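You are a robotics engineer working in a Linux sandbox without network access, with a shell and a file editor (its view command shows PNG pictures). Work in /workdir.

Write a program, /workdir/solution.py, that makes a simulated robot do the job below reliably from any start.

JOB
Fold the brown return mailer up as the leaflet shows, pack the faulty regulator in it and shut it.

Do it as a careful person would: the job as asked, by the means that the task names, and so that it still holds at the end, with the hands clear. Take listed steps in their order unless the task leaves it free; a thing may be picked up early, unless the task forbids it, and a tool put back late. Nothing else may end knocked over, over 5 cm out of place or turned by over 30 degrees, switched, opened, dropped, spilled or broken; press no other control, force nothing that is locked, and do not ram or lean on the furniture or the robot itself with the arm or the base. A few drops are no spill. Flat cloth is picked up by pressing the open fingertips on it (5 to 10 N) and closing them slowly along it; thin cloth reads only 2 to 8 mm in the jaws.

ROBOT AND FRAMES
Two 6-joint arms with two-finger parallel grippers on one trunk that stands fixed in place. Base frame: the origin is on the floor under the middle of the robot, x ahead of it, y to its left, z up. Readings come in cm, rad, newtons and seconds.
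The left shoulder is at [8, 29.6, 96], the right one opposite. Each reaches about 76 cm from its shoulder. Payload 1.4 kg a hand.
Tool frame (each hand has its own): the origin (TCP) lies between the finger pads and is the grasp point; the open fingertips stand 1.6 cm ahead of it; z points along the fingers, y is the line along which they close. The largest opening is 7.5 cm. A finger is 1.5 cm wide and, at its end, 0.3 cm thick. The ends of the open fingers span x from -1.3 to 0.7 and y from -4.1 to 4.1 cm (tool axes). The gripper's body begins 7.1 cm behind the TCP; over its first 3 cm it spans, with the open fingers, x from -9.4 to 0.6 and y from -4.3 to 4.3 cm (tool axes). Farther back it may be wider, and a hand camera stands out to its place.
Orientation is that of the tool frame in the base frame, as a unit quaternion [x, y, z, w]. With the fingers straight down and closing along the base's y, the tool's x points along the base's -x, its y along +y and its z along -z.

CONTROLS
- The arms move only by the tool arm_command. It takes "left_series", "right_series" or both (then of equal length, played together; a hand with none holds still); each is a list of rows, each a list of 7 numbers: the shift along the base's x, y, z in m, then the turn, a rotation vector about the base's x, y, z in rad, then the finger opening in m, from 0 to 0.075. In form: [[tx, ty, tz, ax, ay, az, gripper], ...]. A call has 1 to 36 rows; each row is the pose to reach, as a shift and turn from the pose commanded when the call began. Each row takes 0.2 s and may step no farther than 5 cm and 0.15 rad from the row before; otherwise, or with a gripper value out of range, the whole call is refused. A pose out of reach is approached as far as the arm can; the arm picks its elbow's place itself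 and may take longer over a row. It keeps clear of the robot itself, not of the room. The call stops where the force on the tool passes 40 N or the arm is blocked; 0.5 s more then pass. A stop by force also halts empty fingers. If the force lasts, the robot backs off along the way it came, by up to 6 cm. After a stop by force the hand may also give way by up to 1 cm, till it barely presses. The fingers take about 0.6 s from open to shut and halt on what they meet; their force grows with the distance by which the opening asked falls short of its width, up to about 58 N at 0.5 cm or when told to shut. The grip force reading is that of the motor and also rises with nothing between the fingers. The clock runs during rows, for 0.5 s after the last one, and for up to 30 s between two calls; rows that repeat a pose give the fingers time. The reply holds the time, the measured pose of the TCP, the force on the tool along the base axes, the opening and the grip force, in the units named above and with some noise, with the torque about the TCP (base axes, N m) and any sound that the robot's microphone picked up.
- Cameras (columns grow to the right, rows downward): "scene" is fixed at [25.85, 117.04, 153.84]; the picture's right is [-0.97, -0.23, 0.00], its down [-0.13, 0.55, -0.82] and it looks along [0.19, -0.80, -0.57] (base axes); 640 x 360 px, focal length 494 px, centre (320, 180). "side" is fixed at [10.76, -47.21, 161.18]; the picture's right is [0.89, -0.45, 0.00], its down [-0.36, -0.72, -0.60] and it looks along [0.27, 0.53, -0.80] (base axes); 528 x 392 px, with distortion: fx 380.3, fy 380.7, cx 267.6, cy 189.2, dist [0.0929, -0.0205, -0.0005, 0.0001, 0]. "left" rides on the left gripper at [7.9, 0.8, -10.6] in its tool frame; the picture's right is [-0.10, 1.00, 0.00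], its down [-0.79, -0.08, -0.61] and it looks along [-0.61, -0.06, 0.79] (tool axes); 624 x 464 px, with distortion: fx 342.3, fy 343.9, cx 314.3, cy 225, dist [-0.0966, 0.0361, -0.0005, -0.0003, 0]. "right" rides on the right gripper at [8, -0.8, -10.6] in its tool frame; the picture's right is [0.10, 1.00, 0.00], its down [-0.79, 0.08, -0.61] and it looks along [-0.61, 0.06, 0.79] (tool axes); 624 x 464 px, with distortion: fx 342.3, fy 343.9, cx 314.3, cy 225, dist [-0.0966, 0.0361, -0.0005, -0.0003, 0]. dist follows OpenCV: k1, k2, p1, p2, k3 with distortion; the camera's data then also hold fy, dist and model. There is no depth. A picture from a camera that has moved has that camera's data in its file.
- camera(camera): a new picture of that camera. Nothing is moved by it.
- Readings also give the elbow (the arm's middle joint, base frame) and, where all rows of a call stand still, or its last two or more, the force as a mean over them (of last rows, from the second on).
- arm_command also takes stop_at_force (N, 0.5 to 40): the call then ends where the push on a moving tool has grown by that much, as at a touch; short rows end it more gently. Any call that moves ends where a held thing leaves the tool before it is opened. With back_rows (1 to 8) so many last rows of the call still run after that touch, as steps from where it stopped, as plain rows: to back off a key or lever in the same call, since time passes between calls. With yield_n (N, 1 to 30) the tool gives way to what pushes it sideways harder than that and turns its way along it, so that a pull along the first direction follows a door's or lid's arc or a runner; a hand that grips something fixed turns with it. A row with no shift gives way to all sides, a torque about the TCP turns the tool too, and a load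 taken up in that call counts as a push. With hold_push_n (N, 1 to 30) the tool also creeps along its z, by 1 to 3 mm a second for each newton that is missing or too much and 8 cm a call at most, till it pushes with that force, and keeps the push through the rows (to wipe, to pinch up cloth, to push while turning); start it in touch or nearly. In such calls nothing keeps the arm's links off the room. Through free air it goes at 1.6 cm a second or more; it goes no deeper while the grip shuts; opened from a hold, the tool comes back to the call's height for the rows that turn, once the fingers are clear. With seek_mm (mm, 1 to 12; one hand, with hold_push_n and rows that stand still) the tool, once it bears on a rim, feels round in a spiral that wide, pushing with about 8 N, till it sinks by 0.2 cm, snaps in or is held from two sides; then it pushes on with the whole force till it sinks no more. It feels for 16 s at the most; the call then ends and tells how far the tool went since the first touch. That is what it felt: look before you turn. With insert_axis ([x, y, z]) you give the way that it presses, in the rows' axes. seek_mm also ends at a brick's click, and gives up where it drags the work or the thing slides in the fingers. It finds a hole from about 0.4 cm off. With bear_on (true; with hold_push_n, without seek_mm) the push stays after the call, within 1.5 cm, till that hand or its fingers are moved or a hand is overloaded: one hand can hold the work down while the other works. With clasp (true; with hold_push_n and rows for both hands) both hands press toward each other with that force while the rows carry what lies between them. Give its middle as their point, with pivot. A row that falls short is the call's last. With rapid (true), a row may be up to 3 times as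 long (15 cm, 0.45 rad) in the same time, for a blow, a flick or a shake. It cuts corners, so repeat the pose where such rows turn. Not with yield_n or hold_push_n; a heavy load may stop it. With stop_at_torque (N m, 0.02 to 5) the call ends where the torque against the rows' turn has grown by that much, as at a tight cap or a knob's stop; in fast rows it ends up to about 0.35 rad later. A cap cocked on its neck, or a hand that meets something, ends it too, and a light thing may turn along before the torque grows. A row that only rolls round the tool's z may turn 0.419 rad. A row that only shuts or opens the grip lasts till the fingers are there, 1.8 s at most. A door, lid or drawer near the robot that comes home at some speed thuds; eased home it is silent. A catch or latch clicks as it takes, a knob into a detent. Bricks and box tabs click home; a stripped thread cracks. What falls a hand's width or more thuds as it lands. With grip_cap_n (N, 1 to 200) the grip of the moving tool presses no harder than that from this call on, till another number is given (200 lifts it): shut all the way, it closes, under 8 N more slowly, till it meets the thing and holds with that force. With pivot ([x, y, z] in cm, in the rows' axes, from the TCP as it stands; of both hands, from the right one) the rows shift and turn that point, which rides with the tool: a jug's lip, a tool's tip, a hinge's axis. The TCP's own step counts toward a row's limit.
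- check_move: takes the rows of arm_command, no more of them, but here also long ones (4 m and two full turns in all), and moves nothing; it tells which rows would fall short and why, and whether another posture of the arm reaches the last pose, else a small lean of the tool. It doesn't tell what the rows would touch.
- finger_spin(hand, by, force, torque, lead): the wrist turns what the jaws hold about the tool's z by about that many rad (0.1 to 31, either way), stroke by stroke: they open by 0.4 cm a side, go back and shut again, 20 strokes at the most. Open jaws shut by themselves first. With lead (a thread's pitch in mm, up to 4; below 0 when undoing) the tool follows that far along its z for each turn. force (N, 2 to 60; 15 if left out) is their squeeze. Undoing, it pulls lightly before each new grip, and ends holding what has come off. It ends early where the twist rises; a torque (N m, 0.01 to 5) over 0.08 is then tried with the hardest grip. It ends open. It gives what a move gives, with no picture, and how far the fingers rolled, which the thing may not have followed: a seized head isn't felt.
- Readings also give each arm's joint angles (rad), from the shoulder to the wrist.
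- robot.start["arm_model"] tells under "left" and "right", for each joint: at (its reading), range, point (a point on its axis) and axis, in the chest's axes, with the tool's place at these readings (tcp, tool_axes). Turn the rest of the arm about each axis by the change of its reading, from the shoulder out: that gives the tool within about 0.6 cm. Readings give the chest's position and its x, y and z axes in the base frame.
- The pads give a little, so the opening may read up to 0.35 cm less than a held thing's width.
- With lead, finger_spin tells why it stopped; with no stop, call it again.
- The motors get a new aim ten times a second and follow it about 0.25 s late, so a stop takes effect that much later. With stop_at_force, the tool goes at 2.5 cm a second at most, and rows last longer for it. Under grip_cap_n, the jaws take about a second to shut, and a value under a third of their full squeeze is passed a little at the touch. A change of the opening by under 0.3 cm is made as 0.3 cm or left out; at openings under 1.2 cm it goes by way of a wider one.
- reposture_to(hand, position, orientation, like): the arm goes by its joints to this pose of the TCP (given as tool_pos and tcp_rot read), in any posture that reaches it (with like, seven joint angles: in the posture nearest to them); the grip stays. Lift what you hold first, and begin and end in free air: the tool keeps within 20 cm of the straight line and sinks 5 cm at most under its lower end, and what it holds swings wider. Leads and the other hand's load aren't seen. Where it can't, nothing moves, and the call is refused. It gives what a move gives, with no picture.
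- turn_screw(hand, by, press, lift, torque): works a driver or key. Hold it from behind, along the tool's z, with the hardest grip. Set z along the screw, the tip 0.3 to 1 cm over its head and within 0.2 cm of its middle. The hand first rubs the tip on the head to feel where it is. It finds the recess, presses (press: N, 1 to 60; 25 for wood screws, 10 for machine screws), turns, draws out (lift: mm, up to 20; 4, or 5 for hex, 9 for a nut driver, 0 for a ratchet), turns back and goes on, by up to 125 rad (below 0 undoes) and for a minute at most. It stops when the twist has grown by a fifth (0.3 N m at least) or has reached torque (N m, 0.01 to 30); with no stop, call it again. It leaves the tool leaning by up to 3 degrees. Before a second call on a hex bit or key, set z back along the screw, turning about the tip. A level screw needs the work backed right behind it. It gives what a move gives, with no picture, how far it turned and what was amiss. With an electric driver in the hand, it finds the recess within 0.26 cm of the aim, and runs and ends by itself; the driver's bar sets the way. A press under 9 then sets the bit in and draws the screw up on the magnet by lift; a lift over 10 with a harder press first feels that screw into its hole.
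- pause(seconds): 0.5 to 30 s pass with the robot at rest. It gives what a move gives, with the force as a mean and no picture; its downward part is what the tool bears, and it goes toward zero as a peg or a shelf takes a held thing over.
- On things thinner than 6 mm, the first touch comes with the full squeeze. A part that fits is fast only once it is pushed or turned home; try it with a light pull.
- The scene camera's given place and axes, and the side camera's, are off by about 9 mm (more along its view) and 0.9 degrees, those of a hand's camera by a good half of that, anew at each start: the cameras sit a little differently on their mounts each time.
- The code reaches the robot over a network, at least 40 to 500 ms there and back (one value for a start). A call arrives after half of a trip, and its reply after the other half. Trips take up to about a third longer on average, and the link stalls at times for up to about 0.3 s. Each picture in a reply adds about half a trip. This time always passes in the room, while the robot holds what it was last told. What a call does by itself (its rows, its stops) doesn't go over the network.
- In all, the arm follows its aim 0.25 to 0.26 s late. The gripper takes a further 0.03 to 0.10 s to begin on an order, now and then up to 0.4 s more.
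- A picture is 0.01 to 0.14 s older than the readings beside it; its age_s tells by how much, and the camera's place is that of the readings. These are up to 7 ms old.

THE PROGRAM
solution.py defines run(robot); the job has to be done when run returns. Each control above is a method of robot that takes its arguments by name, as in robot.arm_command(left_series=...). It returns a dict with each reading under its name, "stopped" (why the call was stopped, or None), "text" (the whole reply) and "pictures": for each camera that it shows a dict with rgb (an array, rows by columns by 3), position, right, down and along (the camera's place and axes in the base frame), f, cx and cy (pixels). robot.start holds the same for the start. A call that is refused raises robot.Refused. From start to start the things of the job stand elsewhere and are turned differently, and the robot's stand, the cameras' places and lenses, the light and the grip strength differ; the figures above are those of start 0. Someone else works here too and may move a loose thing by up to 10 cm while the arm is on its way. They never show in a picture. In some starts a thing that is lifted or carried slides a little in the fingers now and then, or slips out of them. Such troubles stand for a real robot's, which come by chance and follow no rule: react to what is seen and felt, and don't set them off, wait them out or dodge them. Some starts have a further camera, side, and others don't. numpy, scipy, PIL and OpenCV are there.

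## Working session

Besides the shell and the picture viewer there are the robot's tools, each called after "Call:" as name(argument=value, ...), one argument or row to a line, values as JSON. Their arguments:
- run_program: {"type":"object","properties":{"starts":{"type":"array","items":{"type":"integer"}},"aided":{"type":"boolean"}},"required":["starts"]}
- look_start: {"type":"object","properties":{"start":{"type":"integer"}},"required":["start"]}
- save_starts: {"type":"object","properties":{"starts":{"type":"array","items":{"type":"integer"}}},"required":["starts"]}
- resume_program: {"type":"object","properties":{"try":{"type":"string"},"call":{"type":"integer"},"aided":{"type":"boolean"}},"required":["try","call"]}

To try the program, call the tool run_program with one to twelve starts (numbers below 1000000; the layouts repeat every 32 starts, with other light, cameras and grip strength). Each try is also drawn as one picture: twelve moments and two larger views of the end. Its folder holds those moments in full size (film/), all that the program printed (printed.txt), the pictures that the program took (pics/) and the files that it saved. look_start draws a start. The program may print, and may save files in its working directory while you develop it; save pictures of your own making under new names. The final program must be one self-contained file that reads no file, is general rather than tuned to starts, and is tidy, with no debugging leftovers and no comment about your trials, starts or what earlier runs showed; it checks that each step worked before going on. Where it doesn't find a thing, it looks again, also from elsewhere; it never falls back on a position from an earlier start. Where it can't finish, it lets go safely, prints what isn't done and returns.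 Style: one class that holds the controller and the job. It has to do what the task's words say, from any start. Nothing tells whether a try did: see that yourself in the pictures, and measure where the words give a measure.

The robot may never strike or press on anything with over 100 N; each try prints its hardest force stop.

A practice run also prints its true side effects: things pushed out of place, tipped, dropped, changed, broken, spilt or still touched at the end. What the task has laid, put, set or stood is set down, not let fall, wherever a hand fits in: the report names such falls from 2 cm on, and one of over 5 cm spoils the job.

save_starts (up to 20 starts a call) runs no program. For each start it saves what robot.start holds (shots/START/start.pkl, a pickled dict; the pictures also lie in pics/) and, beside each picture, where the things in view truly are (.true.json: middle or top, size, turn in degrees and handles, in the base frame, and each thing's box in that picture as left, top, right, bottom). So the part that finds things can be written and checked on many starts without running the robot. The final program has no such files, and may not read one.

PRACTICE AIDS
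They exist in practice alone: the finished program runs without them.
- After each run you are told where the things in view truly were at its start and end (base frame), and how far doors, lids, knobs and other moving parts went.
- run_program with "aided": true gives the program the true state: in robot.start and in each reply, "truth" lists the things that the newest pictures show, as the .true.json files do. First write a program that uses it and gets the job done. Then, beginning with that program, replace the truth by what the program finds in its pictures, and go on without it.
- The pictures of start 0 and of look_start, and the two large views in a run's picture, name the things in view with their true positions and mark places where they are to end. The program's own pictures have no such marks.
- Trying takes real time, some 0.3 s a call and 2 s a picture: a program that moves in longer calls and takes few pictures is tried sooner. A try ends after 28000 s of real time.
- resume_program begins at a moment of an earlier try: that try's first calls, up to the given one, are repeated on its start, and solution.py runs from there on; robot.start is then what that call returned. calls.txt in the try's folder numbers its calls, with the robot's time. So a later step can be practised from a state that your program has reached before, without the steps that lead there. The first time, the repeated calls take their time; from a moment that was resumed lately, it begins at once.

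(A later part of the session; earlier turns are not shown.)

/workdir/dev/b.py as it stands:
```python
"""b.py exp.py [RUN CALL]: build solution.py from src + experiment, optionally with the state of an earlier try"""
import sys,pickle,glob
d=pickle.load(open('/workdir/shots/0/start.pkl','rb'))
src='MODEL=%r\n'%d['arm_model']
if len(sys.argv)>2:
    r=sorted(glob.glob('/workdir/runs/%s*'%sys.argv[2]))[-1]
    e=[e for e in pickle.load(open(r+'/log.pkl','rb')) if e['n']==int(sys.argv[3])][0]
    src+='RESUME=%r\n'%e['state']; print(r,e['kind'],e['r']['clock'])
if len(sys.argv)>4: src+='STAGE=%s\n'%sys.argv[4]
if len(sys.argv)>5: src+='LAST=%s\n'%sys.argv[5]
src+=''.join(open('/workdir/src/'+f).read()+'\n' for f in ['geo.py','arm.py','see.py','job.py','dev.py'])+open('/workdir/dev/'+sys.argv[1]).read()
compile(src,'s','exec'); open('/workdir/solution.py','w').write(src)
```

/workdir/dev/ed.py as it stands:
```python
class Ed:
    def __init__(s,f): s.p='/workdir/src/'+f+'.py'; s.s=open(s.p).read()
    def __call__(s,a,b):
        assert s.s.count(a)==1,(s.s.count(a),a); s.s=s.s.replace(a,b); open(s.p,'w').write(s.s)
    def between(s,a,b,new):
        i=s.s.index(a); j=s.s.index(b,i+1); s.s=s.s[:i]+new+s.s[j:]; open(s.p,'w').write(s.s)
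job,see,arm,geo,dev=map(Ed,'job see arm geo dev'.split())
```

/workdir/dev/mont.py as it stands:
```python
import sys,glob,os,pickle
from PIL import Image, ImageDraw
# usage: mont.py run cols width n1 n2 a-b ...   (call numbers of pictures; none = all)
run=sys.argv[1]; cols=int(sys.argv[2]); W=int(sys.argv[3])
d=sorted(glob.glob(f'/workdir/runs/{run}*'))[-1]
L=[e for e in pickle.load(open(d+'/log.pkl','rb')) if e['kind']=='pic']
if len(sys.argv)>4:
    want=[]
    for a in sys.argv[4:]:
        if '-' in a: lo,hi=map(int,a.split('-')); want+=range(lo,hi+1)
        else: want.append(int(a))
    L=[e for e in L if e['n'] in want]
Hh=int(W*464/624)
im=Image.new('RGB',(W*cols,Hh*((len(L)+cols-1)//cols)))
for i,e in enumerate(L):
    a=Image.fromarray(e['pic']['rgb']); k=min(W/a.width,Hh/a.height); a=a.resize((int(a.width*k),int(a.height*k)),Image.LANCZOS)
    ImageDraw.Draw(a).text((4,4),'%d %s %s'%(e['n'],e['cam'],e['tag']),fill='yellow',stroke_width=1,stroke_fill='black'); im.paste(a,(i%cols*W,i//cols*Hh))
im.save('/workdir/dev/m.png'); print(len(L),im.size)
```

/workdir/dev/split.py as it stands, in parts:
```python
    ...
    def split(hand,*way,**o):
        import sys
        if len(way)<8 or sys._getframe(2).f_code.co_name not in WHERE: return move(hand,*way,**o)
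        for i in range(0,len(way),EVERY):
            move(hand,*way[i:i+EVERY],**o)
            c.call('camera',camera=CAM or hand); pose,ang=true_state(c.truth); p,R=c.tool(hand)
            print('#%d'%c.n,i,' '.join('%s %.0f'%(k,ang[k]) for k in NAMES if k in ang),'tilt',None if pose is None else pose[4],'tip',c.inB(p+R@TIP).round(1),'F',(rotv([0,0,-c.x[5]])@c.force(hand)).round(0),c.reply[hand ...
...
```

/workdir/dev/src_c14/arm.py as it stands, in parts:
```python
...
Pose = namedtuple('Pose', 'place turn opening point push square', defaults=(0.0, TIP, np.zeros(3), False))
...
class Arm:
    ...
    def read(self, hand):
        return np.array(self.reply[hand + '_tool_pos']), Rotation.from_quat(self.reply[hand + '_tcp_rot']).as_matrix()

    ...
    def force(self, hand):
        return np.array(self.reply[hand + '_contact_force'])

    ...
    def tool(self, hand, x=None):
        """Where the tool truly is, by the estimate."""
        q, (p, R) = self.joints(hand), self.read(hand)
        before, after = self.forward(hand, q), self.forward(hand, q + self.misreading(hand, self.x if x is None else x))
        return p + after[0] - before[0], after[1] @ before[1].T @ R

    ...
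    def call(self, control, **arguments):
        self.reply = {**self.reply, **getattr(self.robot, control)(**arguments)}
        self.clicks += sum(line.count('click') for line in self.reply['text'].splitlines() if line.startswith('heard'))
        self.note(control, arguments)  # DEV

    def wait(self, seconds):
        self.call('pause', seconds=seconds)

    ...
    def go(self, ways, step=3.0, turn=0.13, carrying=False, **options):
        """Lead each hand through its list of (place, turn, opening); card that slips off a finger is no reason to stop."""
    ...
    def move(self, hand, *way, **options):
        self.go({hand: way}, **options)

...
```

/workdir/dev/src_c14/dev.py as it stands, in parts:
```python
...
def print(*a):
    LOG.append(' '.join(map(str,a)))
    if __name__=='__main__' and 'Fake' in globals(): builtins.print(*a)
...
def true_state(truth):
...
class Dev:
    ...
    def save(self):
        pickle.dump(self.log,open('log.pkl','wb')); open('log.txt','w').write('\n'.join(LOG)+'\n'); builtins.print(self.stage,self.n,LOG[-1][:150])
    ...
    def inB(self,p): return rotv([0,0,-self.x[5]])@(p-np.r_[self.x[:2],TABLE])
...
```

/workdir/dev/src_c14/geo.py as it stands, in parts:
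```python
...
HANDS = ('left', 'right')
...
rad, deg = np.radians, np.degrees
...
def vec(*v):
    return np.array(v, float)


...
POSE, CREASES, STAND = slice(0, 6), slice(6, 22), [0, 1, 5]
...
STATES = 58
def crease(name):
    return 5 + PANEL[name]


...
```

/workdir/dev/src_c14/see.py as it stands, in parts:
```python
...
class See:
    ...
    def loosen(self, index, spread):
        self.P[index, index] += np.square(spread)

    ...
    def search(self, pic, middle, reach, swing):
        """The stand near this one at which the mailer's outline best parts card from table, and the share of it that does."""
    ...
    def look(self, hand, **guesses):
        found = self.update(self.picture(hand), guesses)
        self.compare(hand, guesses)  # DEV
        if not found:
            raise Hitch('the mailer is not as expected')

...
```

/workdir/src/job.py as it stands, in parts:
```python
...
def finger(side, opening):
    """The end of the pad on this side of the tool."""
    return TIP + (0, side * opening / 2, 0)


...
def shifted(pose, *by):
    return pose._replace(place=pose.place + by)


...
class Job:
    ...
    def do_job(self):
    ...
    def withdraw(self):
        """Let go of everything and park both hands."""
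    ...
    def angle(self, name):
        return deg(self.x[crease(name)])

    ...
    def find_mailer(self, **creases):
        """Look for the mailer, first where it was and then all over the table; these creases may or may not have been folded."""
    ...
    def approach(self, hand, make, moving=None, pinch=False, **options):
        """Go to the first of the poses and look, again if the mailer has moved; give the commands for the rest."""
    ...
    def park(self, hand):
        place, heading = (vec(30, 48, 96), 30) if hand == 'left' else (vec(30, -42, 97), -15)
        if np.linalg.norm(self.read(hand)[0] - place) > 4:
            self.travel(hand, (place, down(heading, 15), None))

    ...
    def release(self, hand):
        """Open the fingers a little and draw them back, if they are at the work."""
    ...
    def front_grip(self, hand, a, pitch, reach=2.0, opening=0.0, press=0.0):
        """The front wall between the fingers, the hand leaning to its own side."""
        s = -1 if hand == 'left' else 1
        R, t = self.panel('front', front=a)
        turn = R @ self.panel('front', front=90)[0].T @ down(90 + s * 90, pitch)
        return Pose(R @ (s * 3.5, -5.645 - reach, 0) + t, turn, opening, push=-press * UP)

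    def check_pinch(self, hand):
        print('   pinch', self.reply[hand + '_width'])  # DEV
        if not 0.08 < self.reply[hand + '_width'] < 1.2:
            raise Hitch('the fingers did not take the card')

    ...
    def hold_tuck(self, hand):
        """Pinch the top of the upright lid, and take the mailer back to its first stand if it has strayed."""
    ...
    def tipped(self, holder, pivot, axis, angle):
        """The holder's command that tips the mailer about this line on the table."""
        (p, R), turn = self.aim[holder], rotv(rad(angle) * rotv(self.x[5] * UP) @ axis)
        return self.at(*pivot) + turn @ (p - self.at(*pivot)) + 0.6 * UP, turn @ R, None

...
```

```bash
cd /workdir; cat src/see.py
```

```text
PLAY_SIZE = rad(np.array([.15, .15, .15, .4, .5, .5]))
CAMERA, SIGHT = np.array([8, 0, -10.6]), unit([-0.35, 0, 0.94])
EDGE_PLACES = np.arange(16, 44, 0.5)
LABEL_HEIGHT = TABLE + 3.1
FINGER_CORNER = np.array([[0.7, -3.87, 1.4], [0.7, 3.87, 1.4]])


def lattice(*axes):
    return np.stack(np.meshgrid(*axes, indexing='ij'), -1).reshape(-1, len(axes))


def sample(image, pixels):
    """The image at these pixels (rows by columns by 2), 0 outside it."""
    return cv2.remap(image, *np.moveaxis(pixels.astype(np.float32), -1, 0), cv2.INTER_LINEAR)


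def find_fingertip(rgb, pixel, reach=36, zoom=4):
    """The topmost point of the dark finger near this pixel, if the ground behind it is bright."""
    u, v = np.round(pixel).astype(int)
    patch = rgb[v - reach:v + reach + 10, u - reach:u + reach, 0].astype(np.float32)
    patch = cv2.resize(patch, None, fx=zoom, fy=zoom, interpolation=cv2.INTER_CUBIC)
    ground, finger = np.median(patch[:reach * zoom // 2]), np.percentile(patch[-10 * zoom:], 15)
    if ground < finger * 1.6 + 15:
        return None
    mask = (patch < (ground + finger) / 2).astype(np.uint8)
    mask = cv2.morphologyEx(mask, cv2.MORPH_OPEN, cv2.getStructuringElement(cv2.MORPH_ELLIPSE, (15, 15)))
    count, labels, stats, _ = cv2.connectedComponentsWithStats(mask)
    if count < 2:
        return None
    ys, xs = np.nonzero(labels == 1 + stats[1:, 4].argmax())
    if ys.min() < 2:
        return None
    return np.array([xs[ys < ys.min() + 3 * zoom].mean() + .5, ys.min()]) / zoom - .5 + (u - reach, v - reach)


class See:
    def start_estimate(self):
        self.x = np.zeros(STATES)
        spread = np.full(STATES, rad(0.1))
        self.x[2], spread[:3] = TABLE + CARD / 2, 0.05
        for hand in HANDS:
            spread[OFFSET[hand]], spread[PLAY[hand]] = rad(np.array([.6, .6, .8, 2, 2, 2])), PLAY_SIZE
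            spread[MOUNT[hand]] = [.3, .3, .3, .008, .008, .008]
        self.P, self.before = np.diag(spread ** 2), self.x.copy()
        self.seen_from = {hand: self.joints(hand) for hand in HANDS}
        self.edge, self.edge_votes, self.tints = 22.0, np.zeros(len(EDGE_PLACES)), {}
        self.tray, self.regulator, self.fixed = None, None, []

    def expect(self, index, value, spread):
        """Forget what was known of these states and take a new guess."""
        index = np.atleast_1d(np.arange(STATES)[index])
        self.P[index, :] = self.P[:, index] = 0
        self.P[index, index] = np.square(spread)
        if value is not None:
            self.x[index] = value

    def loosen(self, index, spread):
        self.P[index, index] += np.square(spread)

    def view(self, pic, x=None):
        """Turn and place of a picture's camera, and its shift and turn for each state."""
        hand, x, J = pic['camera'], self.x if x is None else x, np.zeros((6, STATES))
        if hand not in HANDS:
            return given_view(pic), J
        (R, t), (p0, R0), (p1, R1) = given_view(pic), self.read(hand), self.tool(hand, x)
        mount = x[MOUNT[hand]]
        t = p1 + R1 @ (R0.T @ (t - p0) + mount[:3])
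        _, _, axes, points = self.forward(hand, self.joints(hand) + self.misreading(hand, x))
        J[:, OFFSET[hand]] = J[:, PLAY[hand]] = np.vstack([np.cross(axes, t - points).T, axes.T])
        J[:, MOUNT[hand]] = np.kron(np.eye(2), R1)
        return (R1 @ rotv(mount[3:]) @ R0.T @ R, t), J

    def bare_table(self, view, rays):
        """Which rays meet the table where only the mailer can lie."""
        spot = view[1][:2] + rays[:, :2] * (TABLE - view[1][2]) / np.minimum(rays[:, 2:], -1e-3)
        bare = (spot[:, 0] > self.edge + 1) & (spot[:, 0] < self.edge + 42) & (spot[:, 1] > -35) & (spot[:, 1] < 62)
        return bare if self.tray is None else bare & (np.linalg.norm(spot - self.tray[:2], axis=1) > 12)

    def table_tint(self, camera, tints):
        """The table's tint, from these of what may be table; it can't be far from what this camera's other pictures told."""
        known = self.tints.setdefault(camera, [])
        tints = tints[tints < np.median(known or [9]) + 0.15]
        if len(tints) > 100:
            known.append(np.median(tints[tints < np.percentile(tints, 20) + 0.12]))
        usual = np.median(known or [0.2])
        return np.clip(known[-1], usual - 0.05, usual + 0.05) if len(tints) > 100 else usual

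    def on_gripper(self, hand, view, rays):
        """Which rays of a hand's camera end on or between its own fingers."""
        p, R = self.tool(hand, self.x)
        origin, ways = (view[1] - p) @ R, rays @ R
        spots = origin + ways * origin[0] / np.maximum(-ways[:, :1], 1e-3)
        return (spots[:, 2] < 2.5) & (np.abs(spots[:, 1]) < self.reply[hand + '_width'] / 2 + 4)

    def develop(self, camera, pic):
        """Add maps of how brown and how bright each pixel is, where an arm hides things, and what is surely card (1) or not (-1)."""
        pic = dict(pic, camera=camera)
        height, width = pic['rgb'].shape[:2]
        smooth = cv2.GaussianBlur(pic['rgb'].astype(np.float32), (0, 0), 0.7) + 6
        brown, bright = np.log(smooth[..., 0] / smooth[..., 2]), np.log(smooth.mean(2))
        view, pixels = self.view(pic)[0], lattice(np.arange(4, height, 8), np.arange(4, width, 8))[:, ::-1]
        rays = rays_of(pic, view, pixels)
        bare = self.bare_table(view, rays)
        bright -= np.percentile(bright, 85)
        table = bare & (bright[4::8, 4::8].ravel() > -0.6)
        if camera in HANDS:
            table &= ~self.on_gripper(camera, view, rays)
        brown -= self.table_tint(camera, brown[4::8, 4::8].ravel()[table])
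        hidden = ((bright < -0.2) & (brown < -0.14)) | ((bright < -0.72) & (brown < 0.18)) | (bright < -1.45)
        hidden = cv2.dilate(cv2.morphologyEx(hidden.astype(np.uint8), cv2.MORPH_OPEN, np.ones((7, 7), np.uint8)), np.ones((5, 5), np.uint8))
        for hand in HANDS:
            centres, radii = self.balls(hand, self.joints(hand)[None] + self.x[OFFSET[hand]], 0)
            for centre, radius in zip(centres[0, -6:], radii[-6:]):
                depth = (centre - view[1]) @ view[0][:, 2]
                if hand != camera and depth > 8:
                    cv2.circle(hidden, np.round(project(pic, view, centre)).astype(int), int(radius * pic['f'] / depth), 1, -1)
        bare = cv2.resize(bare.reshape(-1, len(range(4, width, 8))).astype(np.float32), (width, height))
        card = np.minimum(np.clip((brown - 0.19) / 0.1, -1, 1), bare) * (1 - hidden)
        return dict(pic, brown=brown, bright=bright, hidden=hidden.astype(np.float32), card=card, pixels=pixels)

    def search(self, pic, middle, reach, swing):
        """The stand near this one at which the mailer's outline best parts card from table, and the share of it that does."""
        view, x = self.view(pic)[0], self.x.copy()
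        for step, turn, gap in ((2, 8, 1.3), (0.5, 2, 0.6)):
            x[STAND] = middle
            frames = panel_frames(x)
            inside, outside = (carry(frames, RIM_PANEL, RIM_POINT + side * gap * RIM_NORMAL) for side in (-1, 1))
            clear = np.flatnonzero(np.isinf(cast(frames, view[1], outside - view[1]).min(1)))[::3]
            probes = np.vstack([inside[clear], outside[clear]])
            flat = (probes[:, :2] - middle[:2]) @ rotv(middle[2] * UP)[:2, :2]
            changes = lattice(*(np.arange(-most, most + 0.01, by) for most, by in ((reach, step), (reach, step), (swing, turn))))
            stands, scores = middle + changes * (1, 1, rad(1)), []
            for some in np.array_split(stands, len(stands) // 2000 + 1):
                points = np.dstack([stood(some, flat), np.tile(probes[:, 2], (len(some), 1))])
                scores.append(sample(pic['card'], project(pic, view, points)) @ np.repeat([0.5, -0.5], len(clear)) / len(clear))
            scores = np.concatenate(scores)
            best = (scores - 0.002 * np.linalg.norm(changes / (step, step, turn), axis=1)).argmax()
            middle, reach, swing = stands[best], 2, 8
        return middle, scores[best]

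    def overlap(self, pic, x):
        """How many of the picture's cells agree with this estimate as to where card is, and how many don't."""
        view, card = self.view(pic, x)[0], pic['card'][4::8, 4::8].ravel()
        sure = (card > 0.5) | (card < -0.95)
        covered = np.isfinite(cast(panel_frames(x), view[1], rays_of(pic, view, pic['pixels'])[sure]).min(1, initial=np.inf))
        return (covered & (card[sure] > 0)).sum(), (covered != (card[sure] > 0)).sum()

    def edge_model(self, pic, view, frames, x):
        """The edges that should show: panel, point on the blank, way across in the picture, and what lies either side."""
        count = len(RIM_PANEL)
        panel, fold, face = np.tile(RIM_PANEL, 2), np.tile(RIM_FOLD, 2), np.repeat([1., -1.], count)
        local, outward = np.tile(RIM_POINT, (2, 1)) + face[:, None] * UP * CARD / 2, np.tile(RIM_NORMAL, (2, 1))
        point, out = carry(frames, panel, local), carry(frames, panel, outward, False)
        normal = frames[0][panel, :, 2] * face[:, None]
        sight = unit(view[1] - point)
        face_shows = (normal * sight).sum(1) > 0.08
        pixel = project(pic, view, point)
        height, width = pic['rgb'].shape[:2]
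        depth = (point - view[1]) @ view[0][:, 2]
        cut_width = (out * sight).sum(1) * CARD * pic['f'] / np.maximum(depth, 1)
        keep = np.where(face_shows, (cut_width < 0.7) | (cut_width > 1.5), cut_width > 0.7)
        keep &= ~fold | ((face < 0) & (x[5 + panel] > rad(55)))
        keep &= (depth > 3) & (np.abs(pixel - (width / 2, height / 2)) < (width / 2 - 4, height / 2 - 4)).all(1)
        panel, fold, local, point, out, normal, pixel, face_shows, cut_width = (
            a[keep] for a in (panel, fold, local, point, out, normal, pixel, face_shows, cut_width))
        along = project(pic, view, point + 0.02 * np.cross(normal, out)) - pixel
        across = unit(along[:, ::-1] * (1, -1) + 1e-12)
        inward = np.where(face_shows[:, None], out, normal)
        across *= np.sign(((pixel - project(pic, view, point - 0.02 * inward)) * across).sum(1))[:, None]
        hits = cast(frames, view[1], point - view[1])
        hits[np.arange(len(panel)), panel] = np.inf
        seen = hits.min(1, initial=np.inf) > 0.995
        backed = np.zeros(len(panel), bool)
        for reach in (1.5, 4) if len(panel) else ():
            rays = rays_of(pic, view, pixel + reach * across)
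            backed |= np.isfinite(cast(frames, view[1], rays).min(1)) | ~self.bare_table(view, rays)
        # kind 0: face | table, 1: face | cut, 2: cut | table, 3: cut | other, 4: face | other
        both = face_shows & (cut_width > 1.5)
        kind = np.where(fold, 4 * (both | backed), np.where(both, 1, np.where(face_shows, 4 * backed, 2 + backed)))
        return panel[seen], local[seen], pixel[seen], across[seen], kind[seen]

    def edge_rows(self, pic, view, J_view, frames, x, panel, local, across):
        """The edges' pixels, and how far each state moves them across."""
        point = carry(frames, panel, local)
        pixel = project(pic, view, point)
        slope = np.stack([((project(pic, view, point + e * 1e-3) - pixel) * across).sum(1) for e in np.eye(3)], 1) * 1e3
        J = -np.c_[slope, np.cross(point - view[1], slope)] @ J_view
        J[:, POSE] = np.c_[slope, np.cross(point - x[:3], slope)]
        every = np.arange(1, len(PANELS))
        axes, pivots = carry(frames, every, AXIS[1:], False), carry(frames, every, PIVOT[1:])
        J[:, CREASES] = CHAIN[panel] * (np.cross(axes, point[:, None] - pivots) * slope[:, None]).sum(2)
        return pixel, J

    def edge_strength(self, pic, pixel, across, kind, offsets):
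        """How much the picture looks like each edge at these offsets across it (0 to 1), and where it is hidden."""
        def at(name, shift):
            pixels = pixel[:, None] + (offsets + shift)[None, :, None] * across[:, None]
            return sample(pic[name], np.clip(pixels, 0, np.array(pic[name].shape[::-1]) - 1))
        fades, lightens = at('brown', -1.5) - at('brown', 1.5), at('bright', 1.2) - at('bright', -1.2)
        bare, card = np.clip((0.35 - at('brown', 3.5)) / 0.15, 0, 1), np.clip((at('brown', -3) - 0.12) / 0.12, 0, 1)
        strength = np.choose(kind[:, None], [fades / 0.25 * bare * card, -lightens / 0.4 * card,
                                             (lightens / 0.5 + np.maximum(fades, 0) / 0.6) * bare,
                                             lightens / 0.4, np.hypot(lightens, fades) / 0.3 * card])
        hidden = np.maximum(at('hidden', -2), at('hidden', 2)) > 0.1
        return np.where(hidden, 0, np.tanh(np.maximum(strength, 0))), hidden

    def edges_found(self, pic, x, slack):
        """For each point of an edge that should show, how strongly it does so within this many pixels."""
        _, _, *edges = self.edge_model(pic, self.view(pic, x)[0], panel_frames(x), x)
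        if not len(edges[0]):
            return np.zeros(0)
        strength, hidden = self.edge_strength(pic, *edges, np.arange(-slack, slack + 1.))
        return strength.max(1)[~hidden.any(1)]

    def fit(self, pic, x, rounds=(24, 16, 10, 6, 4, 3)):
        """Pull the estimate, beginning at x, onto the picture's edges."""
        x, prior = x.copy(), np.linalg.inv(self.P)
        information = prior
        for widest in rounds:
            (view, J_view), frames = self.view(pic, x), panel_frames(x)
            panel, local, pixel, across, kind = self.edge_model(pic, view, frames, x)
            if len(panel) < 5:
                break
            _, J = self.edge_rows(pic, view, J_view, frames, x, panel, local, across)
            reach = np.clip(3 * np.sqrt(((J @ self.P) * J).sum(1)), 3, widest)
            offsets = np.arange(-widest - .5, widest + .6, 0.5)
            strength, _ = self.edge_strength(pic, pixel, across, kind, offsets)
            a, b, c = strength[:, :-2], strength[:, 1:-1], strength[:, 2:]
            peak = np.where((b >= a) & (b > c) & (b > 0.2) & (np.abs(offsets[1:-1]) <= reach[:, None]), b, 0)
            where = offsets[1:-1] + 0.25 * np.clip((a - c) / np.minimum(a - 2 * b + c, -1e-6), -1, 1)
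            change = np.zeros(STATES)
            for share in (0.6, 0.4, 0.3, 0.25):
                width = np.maximum(reach * share, 0.9)
                miss = where - (J @ change)[:, None]
                vote = peak ** 2 * np.exp(-0.5 * (miss / width[:, None]) ** 2)
                total = vote.sum(1) + 1e-9
                weight = total / (total + 0.15) / (1.6 * width) ** 2
                information = prior + J.T @ (J * weight[:, None])
                change = np.linalg.solve(information, J.T @ (weight * (vote * where).sum(1) / total) - prior @ (x - self.x))
            x += change
        return x, information

    def seat_camera(self, hand, pic):
        """Refine the camera's seat by where the open fingertips show."""
        def pixels(x):
            p, R = self.tool(hand, x)
            return project(pic, self.view(pic, x)[0], p + FINGER_CORNER @ R.T)
        expected = pixels(self.x)
        found = [find_fingertip(pic['rgb'], pixel) for pixel in expected]
        if any(tip is None for tip in found):
            return False
        H = np.zeros((4, STATES))
        for i in range(STATES)[MOUNT[hand]]:
            H[:, i] = (pixels(self.x + 1e-4 * np.eye(STATES)[i]) - expected).ravel() / 1e-4
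        miss, S = (np.array(found) - expected).ravel(), H @ self.P @ H.T + 1.5 ** 2 * np.eye(4)
        if miss @ np.linalg.solve(S, miss) > 20:
            return False
        gain = np.linalg.solve(S, H @ self.P).T
        self.x, self.P = self.x + gain @ miss, self.P - gain @ H @ self.P
        return True

    def moved_on(self, hand):
        """The joints' play is only partly what it was at the last look."""
        q = self.joints(hand)
        kept = np.ones(STATES)
        kept[PLAY[hand]] = 0.85 * np.exp(-np.linalg.norm(q - self.seen_from[hand]) / 0.8)
        self.seen_from[hand] = q
        self.x, self.P = self.x * kept, self.P * np.outer(kept, kept)
        self.P[PLAY[hand], PLAY[hand]] += np.diag((1 - kept[PLAY[hand]] ** 2) * PLAY_SIZE ** 2)

    def support(self, pic, x, names, angles):
        """How well the picture bears out the estimate x with these creases at these angles."""
        x = x.copy()
        x[[crease(name) for name in names]] = rad(angles)
        return (self.edges_found(pic, x, 5) - 0.3).sum() - 0.3 * self.overlap(pic, x)[1]

    def scan(self, pic, x, name, guess):
        """Try a crease at the angles about and between its former one and the one expected, with some favour for that."""
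        low, high = sorted((guess, deg(self.before[crease(name)])))
        angles = np.r_[guess, np.arange(low - 16, high + 17, 3 if name in ('back', 'lid') else 5)]
        return rad(max(angles, key=lambda angle: self.support(pic, x, [name], angle) - min(((angle - guess) / 8) ** 2, 8)))

    def likeliest(self, pic, names):
        """The angles of these creases, anywhere from flat to upright, that explain the picture best."""
        cases = lattice(*[np.linspace(0, 90, count) for count in ([19], [10, 7], [10, 4, 5])[len(names) - 1]])
        changes = np.abs(cases - deg(self.x[[crease(name) for name in names]])).mean(1)
        scores = [self.support(pic, self.x, names, angles) for angles in cases] - changes / 20
        return dict(zip(names, cases[scores.argmax()]))

    def track(self, pic, guesses, stand, least=0):
        """The share of edges that show (0 if it doesn't come out right) and the estimate, as fitted from this stand on."""
        before, begin = (self.x.copy(), self.P.copy()), self.x.copy()
        begin[STAND] += change_of(self.x[STAND], stand)
        if guesses:
            begin[STAND] = self.fit(pic, begin)[0][STAND]
        for name, guess in guesses.items():
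            begin[crease(name)] = self.scan(pic, begin, name, guess)
            self.expect(crease(name), begin[crease(name)], rad(5))
        x, information = self.fit(pic, begin)
        self.surprise = (x - self.x) @ np.linalg.solve(self.P, x - self.x)  # DEV
        if (x - self.x) @ np.linalg.solve(self.P, x - self.x) > 40:
            self.expect(STAND, begin[STAND], (1.5, 1.5, rad(4)))
            x, information = self.fit(pic, begin)
        (right, wrong), edges = self.overlap(pic, x), self.edges_found(pic, x, 2)
        share = ((edges > 0.3).sum() + 5) / (len(edges) + 7)
        self.seen = right, wrong, 100 * share, len(edges)  # DEV
        good = share > (0.42 if wrong < 40 + 0.2 * right else 0.53) and right >= least and wrong < 80 + right
        self.x, self.P = before
        return share * good, x, np.linalg.inv(information)

    def update(self, pic, guesses, reach=0, swing=0, touched=True):
        """Take in a hand's picture, first searching so far around; the guesses are for creases that have just been worked."""
        self.moved_on(pic['camera'])
        if touched:
            self.loosen(STAND, vec(0.3, 0.3, rad(1)))
            self.loosen(np.arange(STATES)[CREASES], np.where(np.abs(self.x[CREASES]) > 0.1, rad(1), rad(0.1)))
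        for name in self.fixed:
            self.expect(crease(name), rad(90), rad(1))
        for name, guess in guesses.items():
            self.expect(crease(name), rad(guess), rad(20))
        share, x, P = (0, None, None) if reach else self.track(pic, guesses, self.x[STAND])
        if share < 0.62:
            stand, score = self.search(pic, self.x[STAND], reach or 12, swing or 32)
            self.found = stand * (1, 1, 57.3), score  # DEV
            if score > (0.3 if swing > 90 else 0.1):
                seen = self.seen, self.surprise  # DEV
                other = self.track(pic, guesses, stand, 150)
                if other[0] <= share + 0.08: self.seen, self.surprise = seen if share else (self.seen, self.surprise)  # DEV
                if other[0] > share + 0.08:
                    share, x, P = other
        if share:
            self.x, self.P = x, P
        return share > 0

    def picture(self, camera):
        """A picture is older than the readings beside it, so the arm comes to rest first."""
        self.wait(0.6)
        self.call('camera', camera=camera)
        return self.develop(camera, self.reply['pictures'][camera])

    def look(self, hand, **guesses):
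        found = self.update(self.picture(hand), guesses)
        self.compare(hand, guesses)  # DEV
        if not found:
            raise Hitch('the mailer is not as expected')

    def look_from_afar(self, hand, target, distance=34, swing=0, pitch=8, roll=0):
        """Point a hand's camera at a place, as nearly from this side and distance as the arm can."""
        out = target[:2] - self.arm[hand]['point'][0, :2]
        changes = lattice([0, -20, 20, -40, 40], np.arange(0, 50, 7), [0, -15, 15], [0, -5, 5, 10])
        views = changes[np.argsort(np.linalg.norm(changes / (2, 1, 1, 0.4), axis=1))] + (swing, pitch, roll, distance)
        R = np.array([down(deg(np.arctan2(out[1], out[0])) + view[0], *view[1:3]) for view in views])
        p = target - R @ CAMERA - views[:, 3:] * (R @ SIGHT)
        q, margin = self.inverse(hand, p, R)
        usable = np.flatnonzero((margin > 0.2) & (self.clearance(hand, q, 7.5) > 3))
        if not len(usable):
            raise Hitch('no place to look from')
        self.travel(hand, (*self.aim_for(hand, p[usable[0]], R[usable[0]], np.zeros(3), np.zeros(3)), 7.5))
        return self.picture(hand)

    def note_table_edge(self, pic):
        """Count for each x of EDGE_PLACES along how much of it the picture shows table ahead and something else behind."""
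        spots = lattice(EDGE_PLACES, np.arange(-36, 56), [TABLE]).reshape(len(EDGE_PLACES), -1, 3)
        table = np.clip((0.25 - pic['brown']) / 0.1, -1, 1) * (1 - pic['hidden'])
        ahead, behind = (sample(table, project(pic, self.view(pic)[0], spots + (shift, 0, 0))) for shift in (1, -1))
        clear = inland((spots[..., :2] - self.x[:2]) @ rotv(self.x[5] * UP)[:2, :2]) == 0
        self.edge_votes += (np.maximum(np.minimum(ahead, -behind), 0) * clear).sum(1)
        if self.tray is None and self.edge_votes.max() > 5:
            self.edge = EDGE_PLACES[np.convolve(self.edge_votes, [1, 2, 3, 2, 1], 'same').argmax()]

    def find_label(self, pic):
        """The regulator's middle and the way of its axis, by the red label on its top; None if that doesn't show."""
        red, green, blue = np.moveaxis(np.log(cv2.GaussianBlur(pic['rgb'].astype(np.float32), (0, 0), 1) + 6), -1, 0)
        mask = cv2.morphologyEx((red + blue - 2 * green > 0.25).astype(np.uint8), cv2.MORPH_CLOSE, np.ones((5, 5), np.uint8))
        count, labels, stats, _ = cv2.connectedComponentsWithStats(mask)
        view = self.view(pic)[0]
        for i in 1 + np.argsort(-stats[1:, 4])[:8]:
            rays = rays_of(pic, view, np.argwhere(labels == i)[:, ::-1])
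            spots = view[1][:2] + rays[:, :2] * (LABEL_HEIGHT - view[1][2]) / np.minimum(rays[:, 2:], -1e-3)
            middle, (variances, axes) = spots.mean(0), np.linalg.eigh(np.cov(spots.T, bias=True))
            width, length = np.sqrt(12 * np.maximum(variances, 0))
            self.label = width, length  # DEV
            if self.edge < middle[0] < self.edge + 48 and abs(middle[1]) < 55 and 0.7 < width < 2 and 1.5 < length < 3.2:
                return np.r_[middle, np.arctan2(axes[1, 1], axes[0, 1])]
        return None
```

```bash
cd /workdir; sed -n '/def rows/,/def travel/p' src/arm.py
```

```text
    def rows(self, hand, way, step, turn):
        """The way in short steps, shorter where the elbow has to hurry, resting at the corners, which the trailing arm would cut."""
        (p0, R0), g0, rows, pace = self.aim[hand], self.opening[hand], [], np.zeros(3)
        for p1, R1, g1 in way:
            p1, R1, g1 = p0 if p1 is None else p1, R0 if R1 is None else R1, g0 if g1 is None else g1
            swing = logr(R1 @ R0.T)
            crook = abs(self.inverse(hand, p1, R1)[0][2] - self.inverse(hand, p0, R0)[0][2])
            count = int(np.ceil(max(1, np.linalg.norm(p1 - p0) / step, 20 * crook / step, np.linalg.norm(swing) / turn)))
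            before, pace = pace, (p1 - p0) / count
            speeds = np.linalg.norm([before, pace], axis=1)
            if speeds.min() > 0.5 and before @ pace < 0.75 * speeds.prod():
                rows += [(p0, R0, g0)] * 2
            rows += [(p0 + (p1 - p0) * s, rotv(swing * s) @ R0, g0 + (g1 - g0) * s) for s in np.arange(1, count + 1) / count]
            p0, R0, g0 = p1, R1, g1
        return rows

    def go(self, ways, step=3.0, turn=0.13, carrying=False, **options):
        """Lead each hand through its list of (place, turn, opening); card that slips off a finger is no reason to stop."""
        series = {hand: self.rows(hand, way, step, turn) for hand, way in ways.items()}
        count = max(map(len, series.values()))
        series = {hand: [rows[int(np.ceil((i + 1) * len(rows) / count)) - 1] for i in range(count)] for hand, rows in series.items()}
        for first in range(0, count, 36):
            call = {}
            for hand, rows in series.items():
                p0, R0 = self.aim[hand]
                call[hand + '_series'] = [[*((p - p0) / 100).tolist(), *logr(R @ R0.T).tolist(), float(np.clip(g, 0, 7.5)) / 100]
                                          for p, R, g in rows[first:first + 36]]
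            self.call('arm_command', **call, **options)
            stopped = self.reply['stopped'] or ''
            short = stopped or 'out of reach' in self.reply['text']
            wanted = {hand: series[hand][first:] if hand in series else [(*self.aim[hand], self.opening[hand])] for hand in HANDS}
            for hand in HANDS:
                if hand in series and not short:
                    p, R, self.opening[hand] = wanted[hand][:36][-1]
                    self.aim[hand] = p, R
                elif hand in series or stopped:
                    self.aim[hand], self.opening[hand] = self.read(hand), self.reply[hand + '_width']
                    self.adrift.add(hand)
            self.restate()  # DEV
            if 'left the tool' in stopped and not carrying:
                row = int(re.search(r'row (\d+)', stopped)[1])
                return self.go({hand: way[row:] or way[-1:] for hand, way in wanted.items()}, step + 0.1, turn + 0.005, **options)
            if short:
                raise Hitch(stopped or 'a hand fell short of its aim')

    def move(self, hand, *way, **options):
        self.go({hand: way}, **options)

    def insist(self, hand, pose, most=1.5):
        """Make up for what the soft joints give under load, by no more than so far."""
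        begin = self.aim[hand][0]
        for _ in range(3):
            p, R = self.tool(hand)
            miss = pose.place - p - R @ pose.point
            if np.linalg.norm(miss) < 0.15:
                return
            shift = self.aim[hand][0] + miss - begin
            self.move(hand, (begin + shift * min(1, most / np.linalg.norm(shift)), None, None))

    def travel(self, hand, target, **options):
```

```bash
cd /workdir; cat > dev/x1.py <<'E'
class Y(X):
    def pk(self,tag,cam='scene'):
        self.call('camera',camera=cam); pose,ang=true_state(self.truth); self.log[-1]['tag']='peek'
        print('#%d'%self.n,tag,pose,{k:ang[k] for k in ('front','back','lid','tuck') if k in ang},'w',self.reply['right_width'],'F',self.force('right'),self.force('left'),'tcp',self.inB(self.tool('right')[0]))
        if cam=='scene': self.call('camera',camera='right')
    def raise_front_wall(self):
        holder, hand = HANDS

        def pose(a, reach=2.3, opening=0.0, press=0.0):
            return self.front_grip('left', a, 32, reach, opening, press)

        def poses():
            pinch = pose(40)
            low = pinch._replace(place=vec(-3.5, -8.6, 1.0), opening=6.5, point=finger(-1, 6.5))
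            way = [shifted(low, 0, -4.5, 4), shifted(low, 0, -4, 0.2), low]
            way += [Pose(low.place + (pinch.place - low.place) * k, low.turn, 6.5 * (1 - k), finger(-1, 6.5 * (1 - k))) for k in np.linspace(0.2, 1, 5)]
            way += [pinch] * 3 + [pose(a, press=5) for a in np.linspace(45, 98, 9)]
            return way + [pose(a) for a in (90, 75, 60)] + [pose(60, opening=3.5)] * 3 + [pose(60, 9, 3.5)]
        self.hold_tuck(holder)
        outside, under, *way = self.approach(hand, poses, 'front', True)
        held = *self.aim[holder], None
        self.go({holder: [self.tipped(holder, (0, 5.8, 0), (-1, 0, 0), (30 + self.attempt) * (self.angle('front') < 20))], hand: [outside]}, step=1)
        self.pk('tipped')
        self.move(hand, under, step=1)
        self.pk('under')
        self.move(holder, held, step=1)
        self.pk('back')
        self.release(holder)
        self.pk('released')
        self.move(hand, *way[:-16], step=1.5)
        self.pk('pinched')
        self.check_pinch(hand)
        self.park(holder)
        self.move(hand, *way[-16:-13], step=1.5)
        self.pk('turning')
        self.move(hand, *way[-13:-7], step=1.5)
        self.pk('turned')
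        raise SystemExit
def run(robot):
    c=Y(robot)
    try: c.do_job()
    except SystemExit: pass
    finally: c.save()
E
python3 dev/b.py x1.py 109_start122 148 7 7
```

```text
/workdir/runs/109_start122 pic 371.6
```

Call:
resume_program(
  try="109_start122",
  call=148,
  aided=true,
)

```text
start 122: the program ran to its end; ended at 417 s after 30 calls; force stops 0; side effects: none; picture: runs/111_start122/film.png
truly, at the start (base frame, cm): brown return mailer middle [46.7, 18.0, 74.1], turned -68.0 degrees; faulty regulator middle [52.5, -20.9, 76.0], turned 174.0 degrees; brown return mailer inside top [47.1, 18.1, 74.3], turned -68.0 degrees; brown return mailer left front ear middle [34.9, 25.6, 74.1], turned to -0.0 degrees (shut 90.0, open 0.0); brown return mailer front wall middle [39.0, 14.9, 74.1], turned to 0.0 degrees (shut 90.0, open 0.0); brown return mailer left outer wall middle [42.3, 29.1, 74.1], turned to -0.0 degrees (shut 90.0, open 0.0); brown return mailer left wall top middle [41.2, 31.9, 74.1], turned to 0.0 degrees (shut 90.0, open 0.0); brown return mailer left inner wall middle [40.1, 34.6, 74.1], turned to 0.0 degrees (shut 90.0, open 0.0); brown return mailer left back ear middle [50.1, 31.6, 74.1], turned to 0.0 degrees (shut 90.0, open 0.0); brown return mailer right front ear middle [43.3, 4.3, 74.1], turned to -0.0 degrees (shut 90.0, open 0.0); brown return mailer back wall middle [54.4, 21.0, 74.1], turned to -0.0 degrees (shut 90.0, open 0.0); brown return mailer right outer wall middle [51.1, 6.8, 74.1], turned to -0.0 degrees (shut 90.0, open 0.0); brown return mailer right wall top middle [52.2, 4.0, 74.1], turned to 0.0 degrees (shut 90.0, open 0.0); brown return mailer left lid wing middle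 [58.4, 33.5, 74.1], turned to 0.0 degrees (shut 90.0, open 0.0); brown return mailer right back ear middle [58.5, 10.3, 74.1], turned to 0.0 degrees (shut 90.0, open 0.0); brown return mailer lid middle [62.0, 24.0, 74.1], turned to -0.0 degrees (shut 90.0, open 0.0)
truly, at the end (base frame, cm): brown return mailer middle [42.1, 19.1, 74.1], turned 0.0 degrees; faulty regulator middle [52.5, -20.9, 76.0], turned 174.0 degrees; brown return mailer inside top [42.1, 19.5, 74.3], turned 0.0 degrees; brown return mailer front wall middle [42.1, 10.9, 74.7], turned to 13.1 degrees (shut 90.0, open 0.0); brown return mailer left front ear middle [30.7, 11.0, 74.7], turned to 0.2 degrees (shut 90.0, open 0.0); brown return mailer left outer wall middle [30.1, 19.1, 74.2], turned to 0.0 degrees (shut 90.0, open 0.0); brown return mailer left wall top middle [27.1, 19.1, 74.2], turned to 0.2 degrees (shut 90.0, open 0.0); brown return mailer right front ear middle [53.6, 11.0, 74.7], turned to 0.1 degrees (shut 90.0, open 0.0); brown return mailer back wall middle [42.1, 25.2, 76.8], turned to 81.3 degrees (shut 90.0, open 0.0); brown return mailer left inner wall middle [24.2, 19.1, 74.2], turned to -0.0 degrees (shut 90.0, open 0.0); brown return mailer left back ear middle [30.7, 25.8, 76.5], turned to -17.3 degrees (shut 90.0, open 0.0); brown return mailer right outer wall middle [54.1, 19.1, 74.2], turned to 0.0 degrees (shut 90.0, open 0.0); brown return mailer lid middle [42.1, 26.3, 84.8], turned to 1.3 degrees (shut 90.0, open 0.0); brown return mailer left lid wing middle [32.0, 26.2, 85.0], turned to 0.4 degrees (shut 90.0, open 0.0); brown return mailer right wall top middle [57.1, 19.1, 74.2], turned to -0.0 degrees (shut 90.0, open 0.0); brown return mailer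 right back ear middle [53.4, 25.9, 76.5], turned to -16.9 degrees (shut 90.0, open 0.0)
truly, parts that move: brown return mailer left front ear turns from 90 (shut) to 0 (open) degrees: -0 at the start, -0 to 0.2 on the way, 0.2 at the end; brown return mailer front wall turns from 90 (shut) to 0 (open) degrees: 0 at the start, 0 to 30.5 on the way, 13.1 at the end; brown return mailer left outer wall turns from 90 (shut) to 0 (open) degrees: -0 at the start, -0 to 1 on the way, 0 at the end; brown return mailer left wall top turns from 90 (shut) to 0 (open) degrees: 0 at the start, 0 to 0.2 on the way, 0.2 at the end; brown return mailer left inner wall turns from 90 (shut) to 0 (open) degrees: 0 at the start, 0 to 0 on the way, -0 at the end; brown return mailer left back ear turns from 90 (shut) to 0 (open) degrees: 0 at the start, -21.7 to 0 on the way, -17.3 at the end; brown return mailer right front ear turns from 90 (shut) to 0 (open) degrees: -0 at the start, -0 to 0.2 on the way, 0.1 at the end; brown return mailer back wall turns from 90 (shut) to 0 (open) degrees: -0 at the start, -0 to 96.4 on the way, 81.3 at the end
7 178 #177 turned [42.1 19.1 74.1  0.   0. ] {'front': 13.1, 'back': 81.3, 'lid': 1.3} w 0.0 F [1.6 1.5 1.2] [-1.2  1.8 -1.3] tcp [-4.67 -5.18  3.41]
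```

```bash
cd /workdir; cat runs/111_start122/log.txt | cut -c1-250
```

```text
== 7 folding the crease "front" 148
#151 l (43.4 15.3 5) err(0.8 1.7 1.7)  | backearL!(-22)=-30 520/8 96%232 s1 
   pinch 0.22
   plan right front tilt 4 margin 0.76 gap -0.4 19 27
#155 r (43.2 15.3 4) err(0.7 1.8 1.5)  | backearL!(-22)=-30 606/7 89%206 s4 
   plan right front tilt 4 margin 0.75 gap -0.6 19 27
#157 tipped [42.1 15.  75.7  3.  10. ] {'front': 0.1, 'back': 75.8, 'lid': -3.1, 'tuck': 11.2} w 6.51 F [-0.3 -0.9  1.4] [ 0.2 -0.9  1.2] tcp [ -4.32 -11.64   4.73]
#160 under [42.1 15.  75.6  3.  10. ] {'front': 0.1, 'back': 75.8, 'lid': -3.1, 'tuck': 11.2} w 6.51 F [-1.5 -1.6  3.3] [-0.4 -0.5  0.8] tcp [-4.23 -7.58  4.66]
#163 back [42.2 14.8 74.8  2.   6. ] {'front': 0.1, 'back': 96.4, 'lid': 1.3, 'tuck': 12.5} w 6.53 F [-1.5 -2.1  2.6] [-6.   3.8  1.6] tcp [-4.23 -7.62  4.56]
#166 released [42.2 14.9 74.8  2.   6. ] {'front': 0.1, 'back': 88.2, 'lid': 1.7, 'tuck': 14.4} w 6.51 F [-0.8 -1.6  2. ] [-1.6  2.3 -2. ] tcp [-4.23 -7.61  4.57]
#169 pinched [42.3 16.8 74.6  1.   4. ] {'front': 17.7, 'back': 82.9, 'lid': 1.7, 'tuck': 14.4} w 0.31 F [-0.9 -0.6  4.1] [-1.2  2.3 -1.9] tcp [-3.97 -8.    3.45]
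   pinch 0.31
#173 turning [42.4  16.9  74.1   1.15  0.  ] {'front': 30.5, 'back': 82.8, 'lid': 1.5} w 0.37 F [-0.6 -3.2  2.9] [2.1 2.1 1.5] tcp [-4.06 -7.13  3.78]
  #175 ['stopped in row 12 (right hand): the held thing left the tool; the commanded pose is now the measured one']
#177 turned [42.1 19.1 74.1  0.   0. ] {'front': 13.1, 'back': 81.3, 'lid': 1.3} w 0.0 F [1.6 1.5 1.2] [-1.2  1.8 -1.3] tcp [-4.67 -5.18  3.41]
```

```bash
cd /workdir; python3 dev/mont.py 111_start122 3 560 161 164 167 170 174 178
```

```text
6 (1680, 832)
```

View /workdir/dev/m.png

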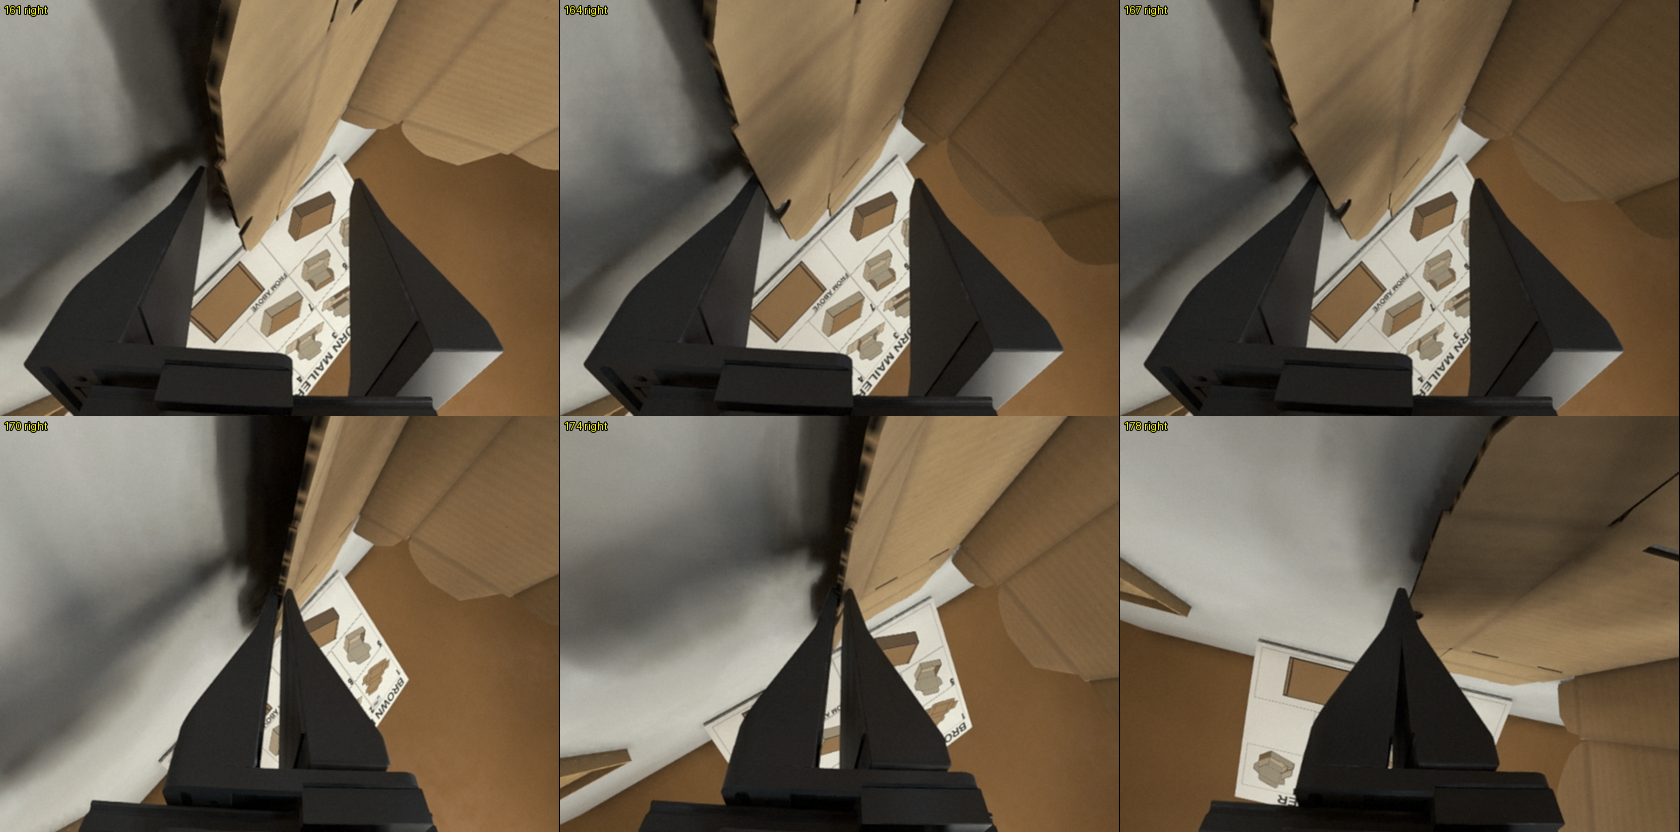

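```bash
cd /workdir; cat > dev/fw.py <<'E'
import re,glob,sys,numpy as np
for d in sorted(glob.glob('/workdir/runs/*_start*')):
    if int(d.split('/')[-1][:3])<int(sys.argv[1]): continue
    try: T=open(d+'/log.txt').read()
    except: continue
    m=re.search(r'== 7 .*?\n(.*?)(== 8|$)',T,re.S)
    if not m: continue
    L=[]
    for l in m.group(1).split('\n'):
        k=re.match(r'#\d+ r \(([-\d. ]+)\) err\(([-\d. ]+)\)(.*)',l)
        if k:
            e=np.array(k.group(1).split(),float); r=np.array(k.group(2).split(),float); L.append((e-r,k.group(3).split('|')[0]))
    w=re.findall(r'pinch ([\d.]+)',m.group(1))
    if len(L)>=2:
        a,b=L[0][0],L[1][0]; t=np.radians(a[2]); dd=b-a
        print(d.split('/')[-1][-8:].replace('start',''),'dy %.1f'%(-np.sin(t)*dd[0]+np.cos(t)*dd[1]),'w',w[1],L[1][1].strip()[:9],end=' | ')
E
python3 dev/fw.py 100
```

```text
_78 dy 0.8 w 0.53 front 52  | _79 dy 1.0 w 0.58 front 55  | _80 dy 0.6 w 0.57 front 52  | _81 dy 1.0 w 0.54 front 55  | _82 dy 3.1 w 0.24 front 47  | _83 dy 0.9 w 0.64 front 55  | _84 dy 0.5 w 0.47 front 56  | _85 dy 1.1 w 0.27 front 55  | _86 dy -0.0 w 0.46 front 56  | _87 dy 0.3 w 0.46 front 53  | _88 dy 2.1 w 0.7 front 42  | _89 dy 0.0 w 0.48 front 57  | _90 dy 2.8 w 0.23 front 51  | _89 dy 0.1 w 0.48 front 56  | _91 dy 1.2 w 0.51 front 55  | _92 dy 0.8 w 0.5 front 53  | _93 dy 3.0 w 0.22 front 50  | _94 dy 3.5 w 0.27 front 43  | _95 dy -0.4 w 0.46 front 56  | 100 dy 1.1 w 0.26 front 55  | 101 dy 0.5 w 0.53 front 56  | _96 dy 1.0 w 0.57 front 55  | _97 dy 2.3 w 0.25 front 54  | _98 dy 2.7 w 0.24 front 50  | _99 dy 1.0 w 0.3 front 56  | _93 dy 3.0 w 0.22 front 50  | 102 dy 0.3 w 0.54 front 55  | 103 dy 0.0 w 0.48 front 57  | 104 dy 0.0 w 0.45 front 57  | 105 dy 0.8 w 0.65 front 52  | 106 dy 2.9 w 0.24 front 49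  | 107 dy 0.9 w 0.25 front 55  | 108 dy 2.0 w 0.25 front 54  | 109 dy 1.1 w 0.26 front 55  | 110 dy 0.3 w 0.58 front 56  | 111 dy 1.7 w 0.26 front 54  | 112 dy 1.8 w 0.24 front 54  | 134 dy 0.7 w 0.53 front 53  | 119 dy 0.3 w 0.45 front 56  | 122 dy 3.7 w 0.2 back 83 b | 126 dy 3.1 w 0.22 front 47  | 130 dy 2.9 w 0.24 front 49  | 140 dy 2.0 w 0.48 front 54  | 143 dy 2.7 w 0.23 front 51  | 122 dy 6.3 w 0.26  | 
```

```bash
cd /workdir; cat > dev/e1.py <<'E'
exec(open('/workdir/dev/ed.py').read())
job("low = pinch._replace(place=vec(-3.5, -8.6, 1.0), opening=6.5, point=finger(-1, 6.5))\n            way = [shifted(low, 0, -4.5, 4), shifted(low, 0, -4, 0.2), low]",
    "low = pinch._replace(place=vec(-3.5, -7.1, 1.0), opening=6.5, point=finger(-1, 6.5))\n            way = [shifted(low, 0, -6, 4), shifted(low, 0, -5.5, 0.2), low]")
job("(30 + self.attempt) * (self.angle('front') < 20))","32 + self.attempt)")
job('''        self.move(hand, *way[-16:-7], step=1.5)
        self.wait(12)''','''        self.move(hand, *way[-16:-7], step=1.5, carrying=True)
        self.wait(12)''')
job('''        self.move(hand, *way[-7:], step=1.5)
        self.look(hand, front=57)''','''        self.move(hand, *way[-7:], step=1.5)
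        self.loosen(crease('back'), rad(5))
        self.look(hand, front=57)''')
job('''                    self.withdraw()
                    self.find_mailer(**creases)''','''                    self.withdraw()
                    self.unsettle(6)
                    self.find_mailer(**creases)''')
see('''    def view(self, pic, x=None):''','''    def unsettle(self, by):
        """The creases that have been folded may have changed by so many degrees, the others hardly."""
        self.loosen(np.arange(STATES)[CREASES], rad(by) * np.where(np.abs(self.x[CREASES]) > 0.1, 1, 0.1))

    def view(self, pic, x=None):''')
see("            self.loosen(np.arange(STATES)[CREASES], np.where(np.abs(self.x[CREASES]) > 0.1, rad(1), rad(0.1)))\n","            self.unsettle(1)\n")
E
python3 dev/e1.py; sed -i 's/vec(-3.5, -8.6, 1.0)/vec(-3.5, -7.1, 1.0)/; s/shifted(low, 0, -4.5, 4), shifted(low, 0, -4, 0.2)/shifted(low, 0, -6, 4), shifted(low, 0, -5.5, 0.2)/; s/(30 + self.attempt) \* (self.angle(.front.) < 20)/32/' dev/x1.py; python3 dev/b.py x1.py 109_start122 148 7 7
```

```text
/workdir/runs/109_start122 pic 371.6
```

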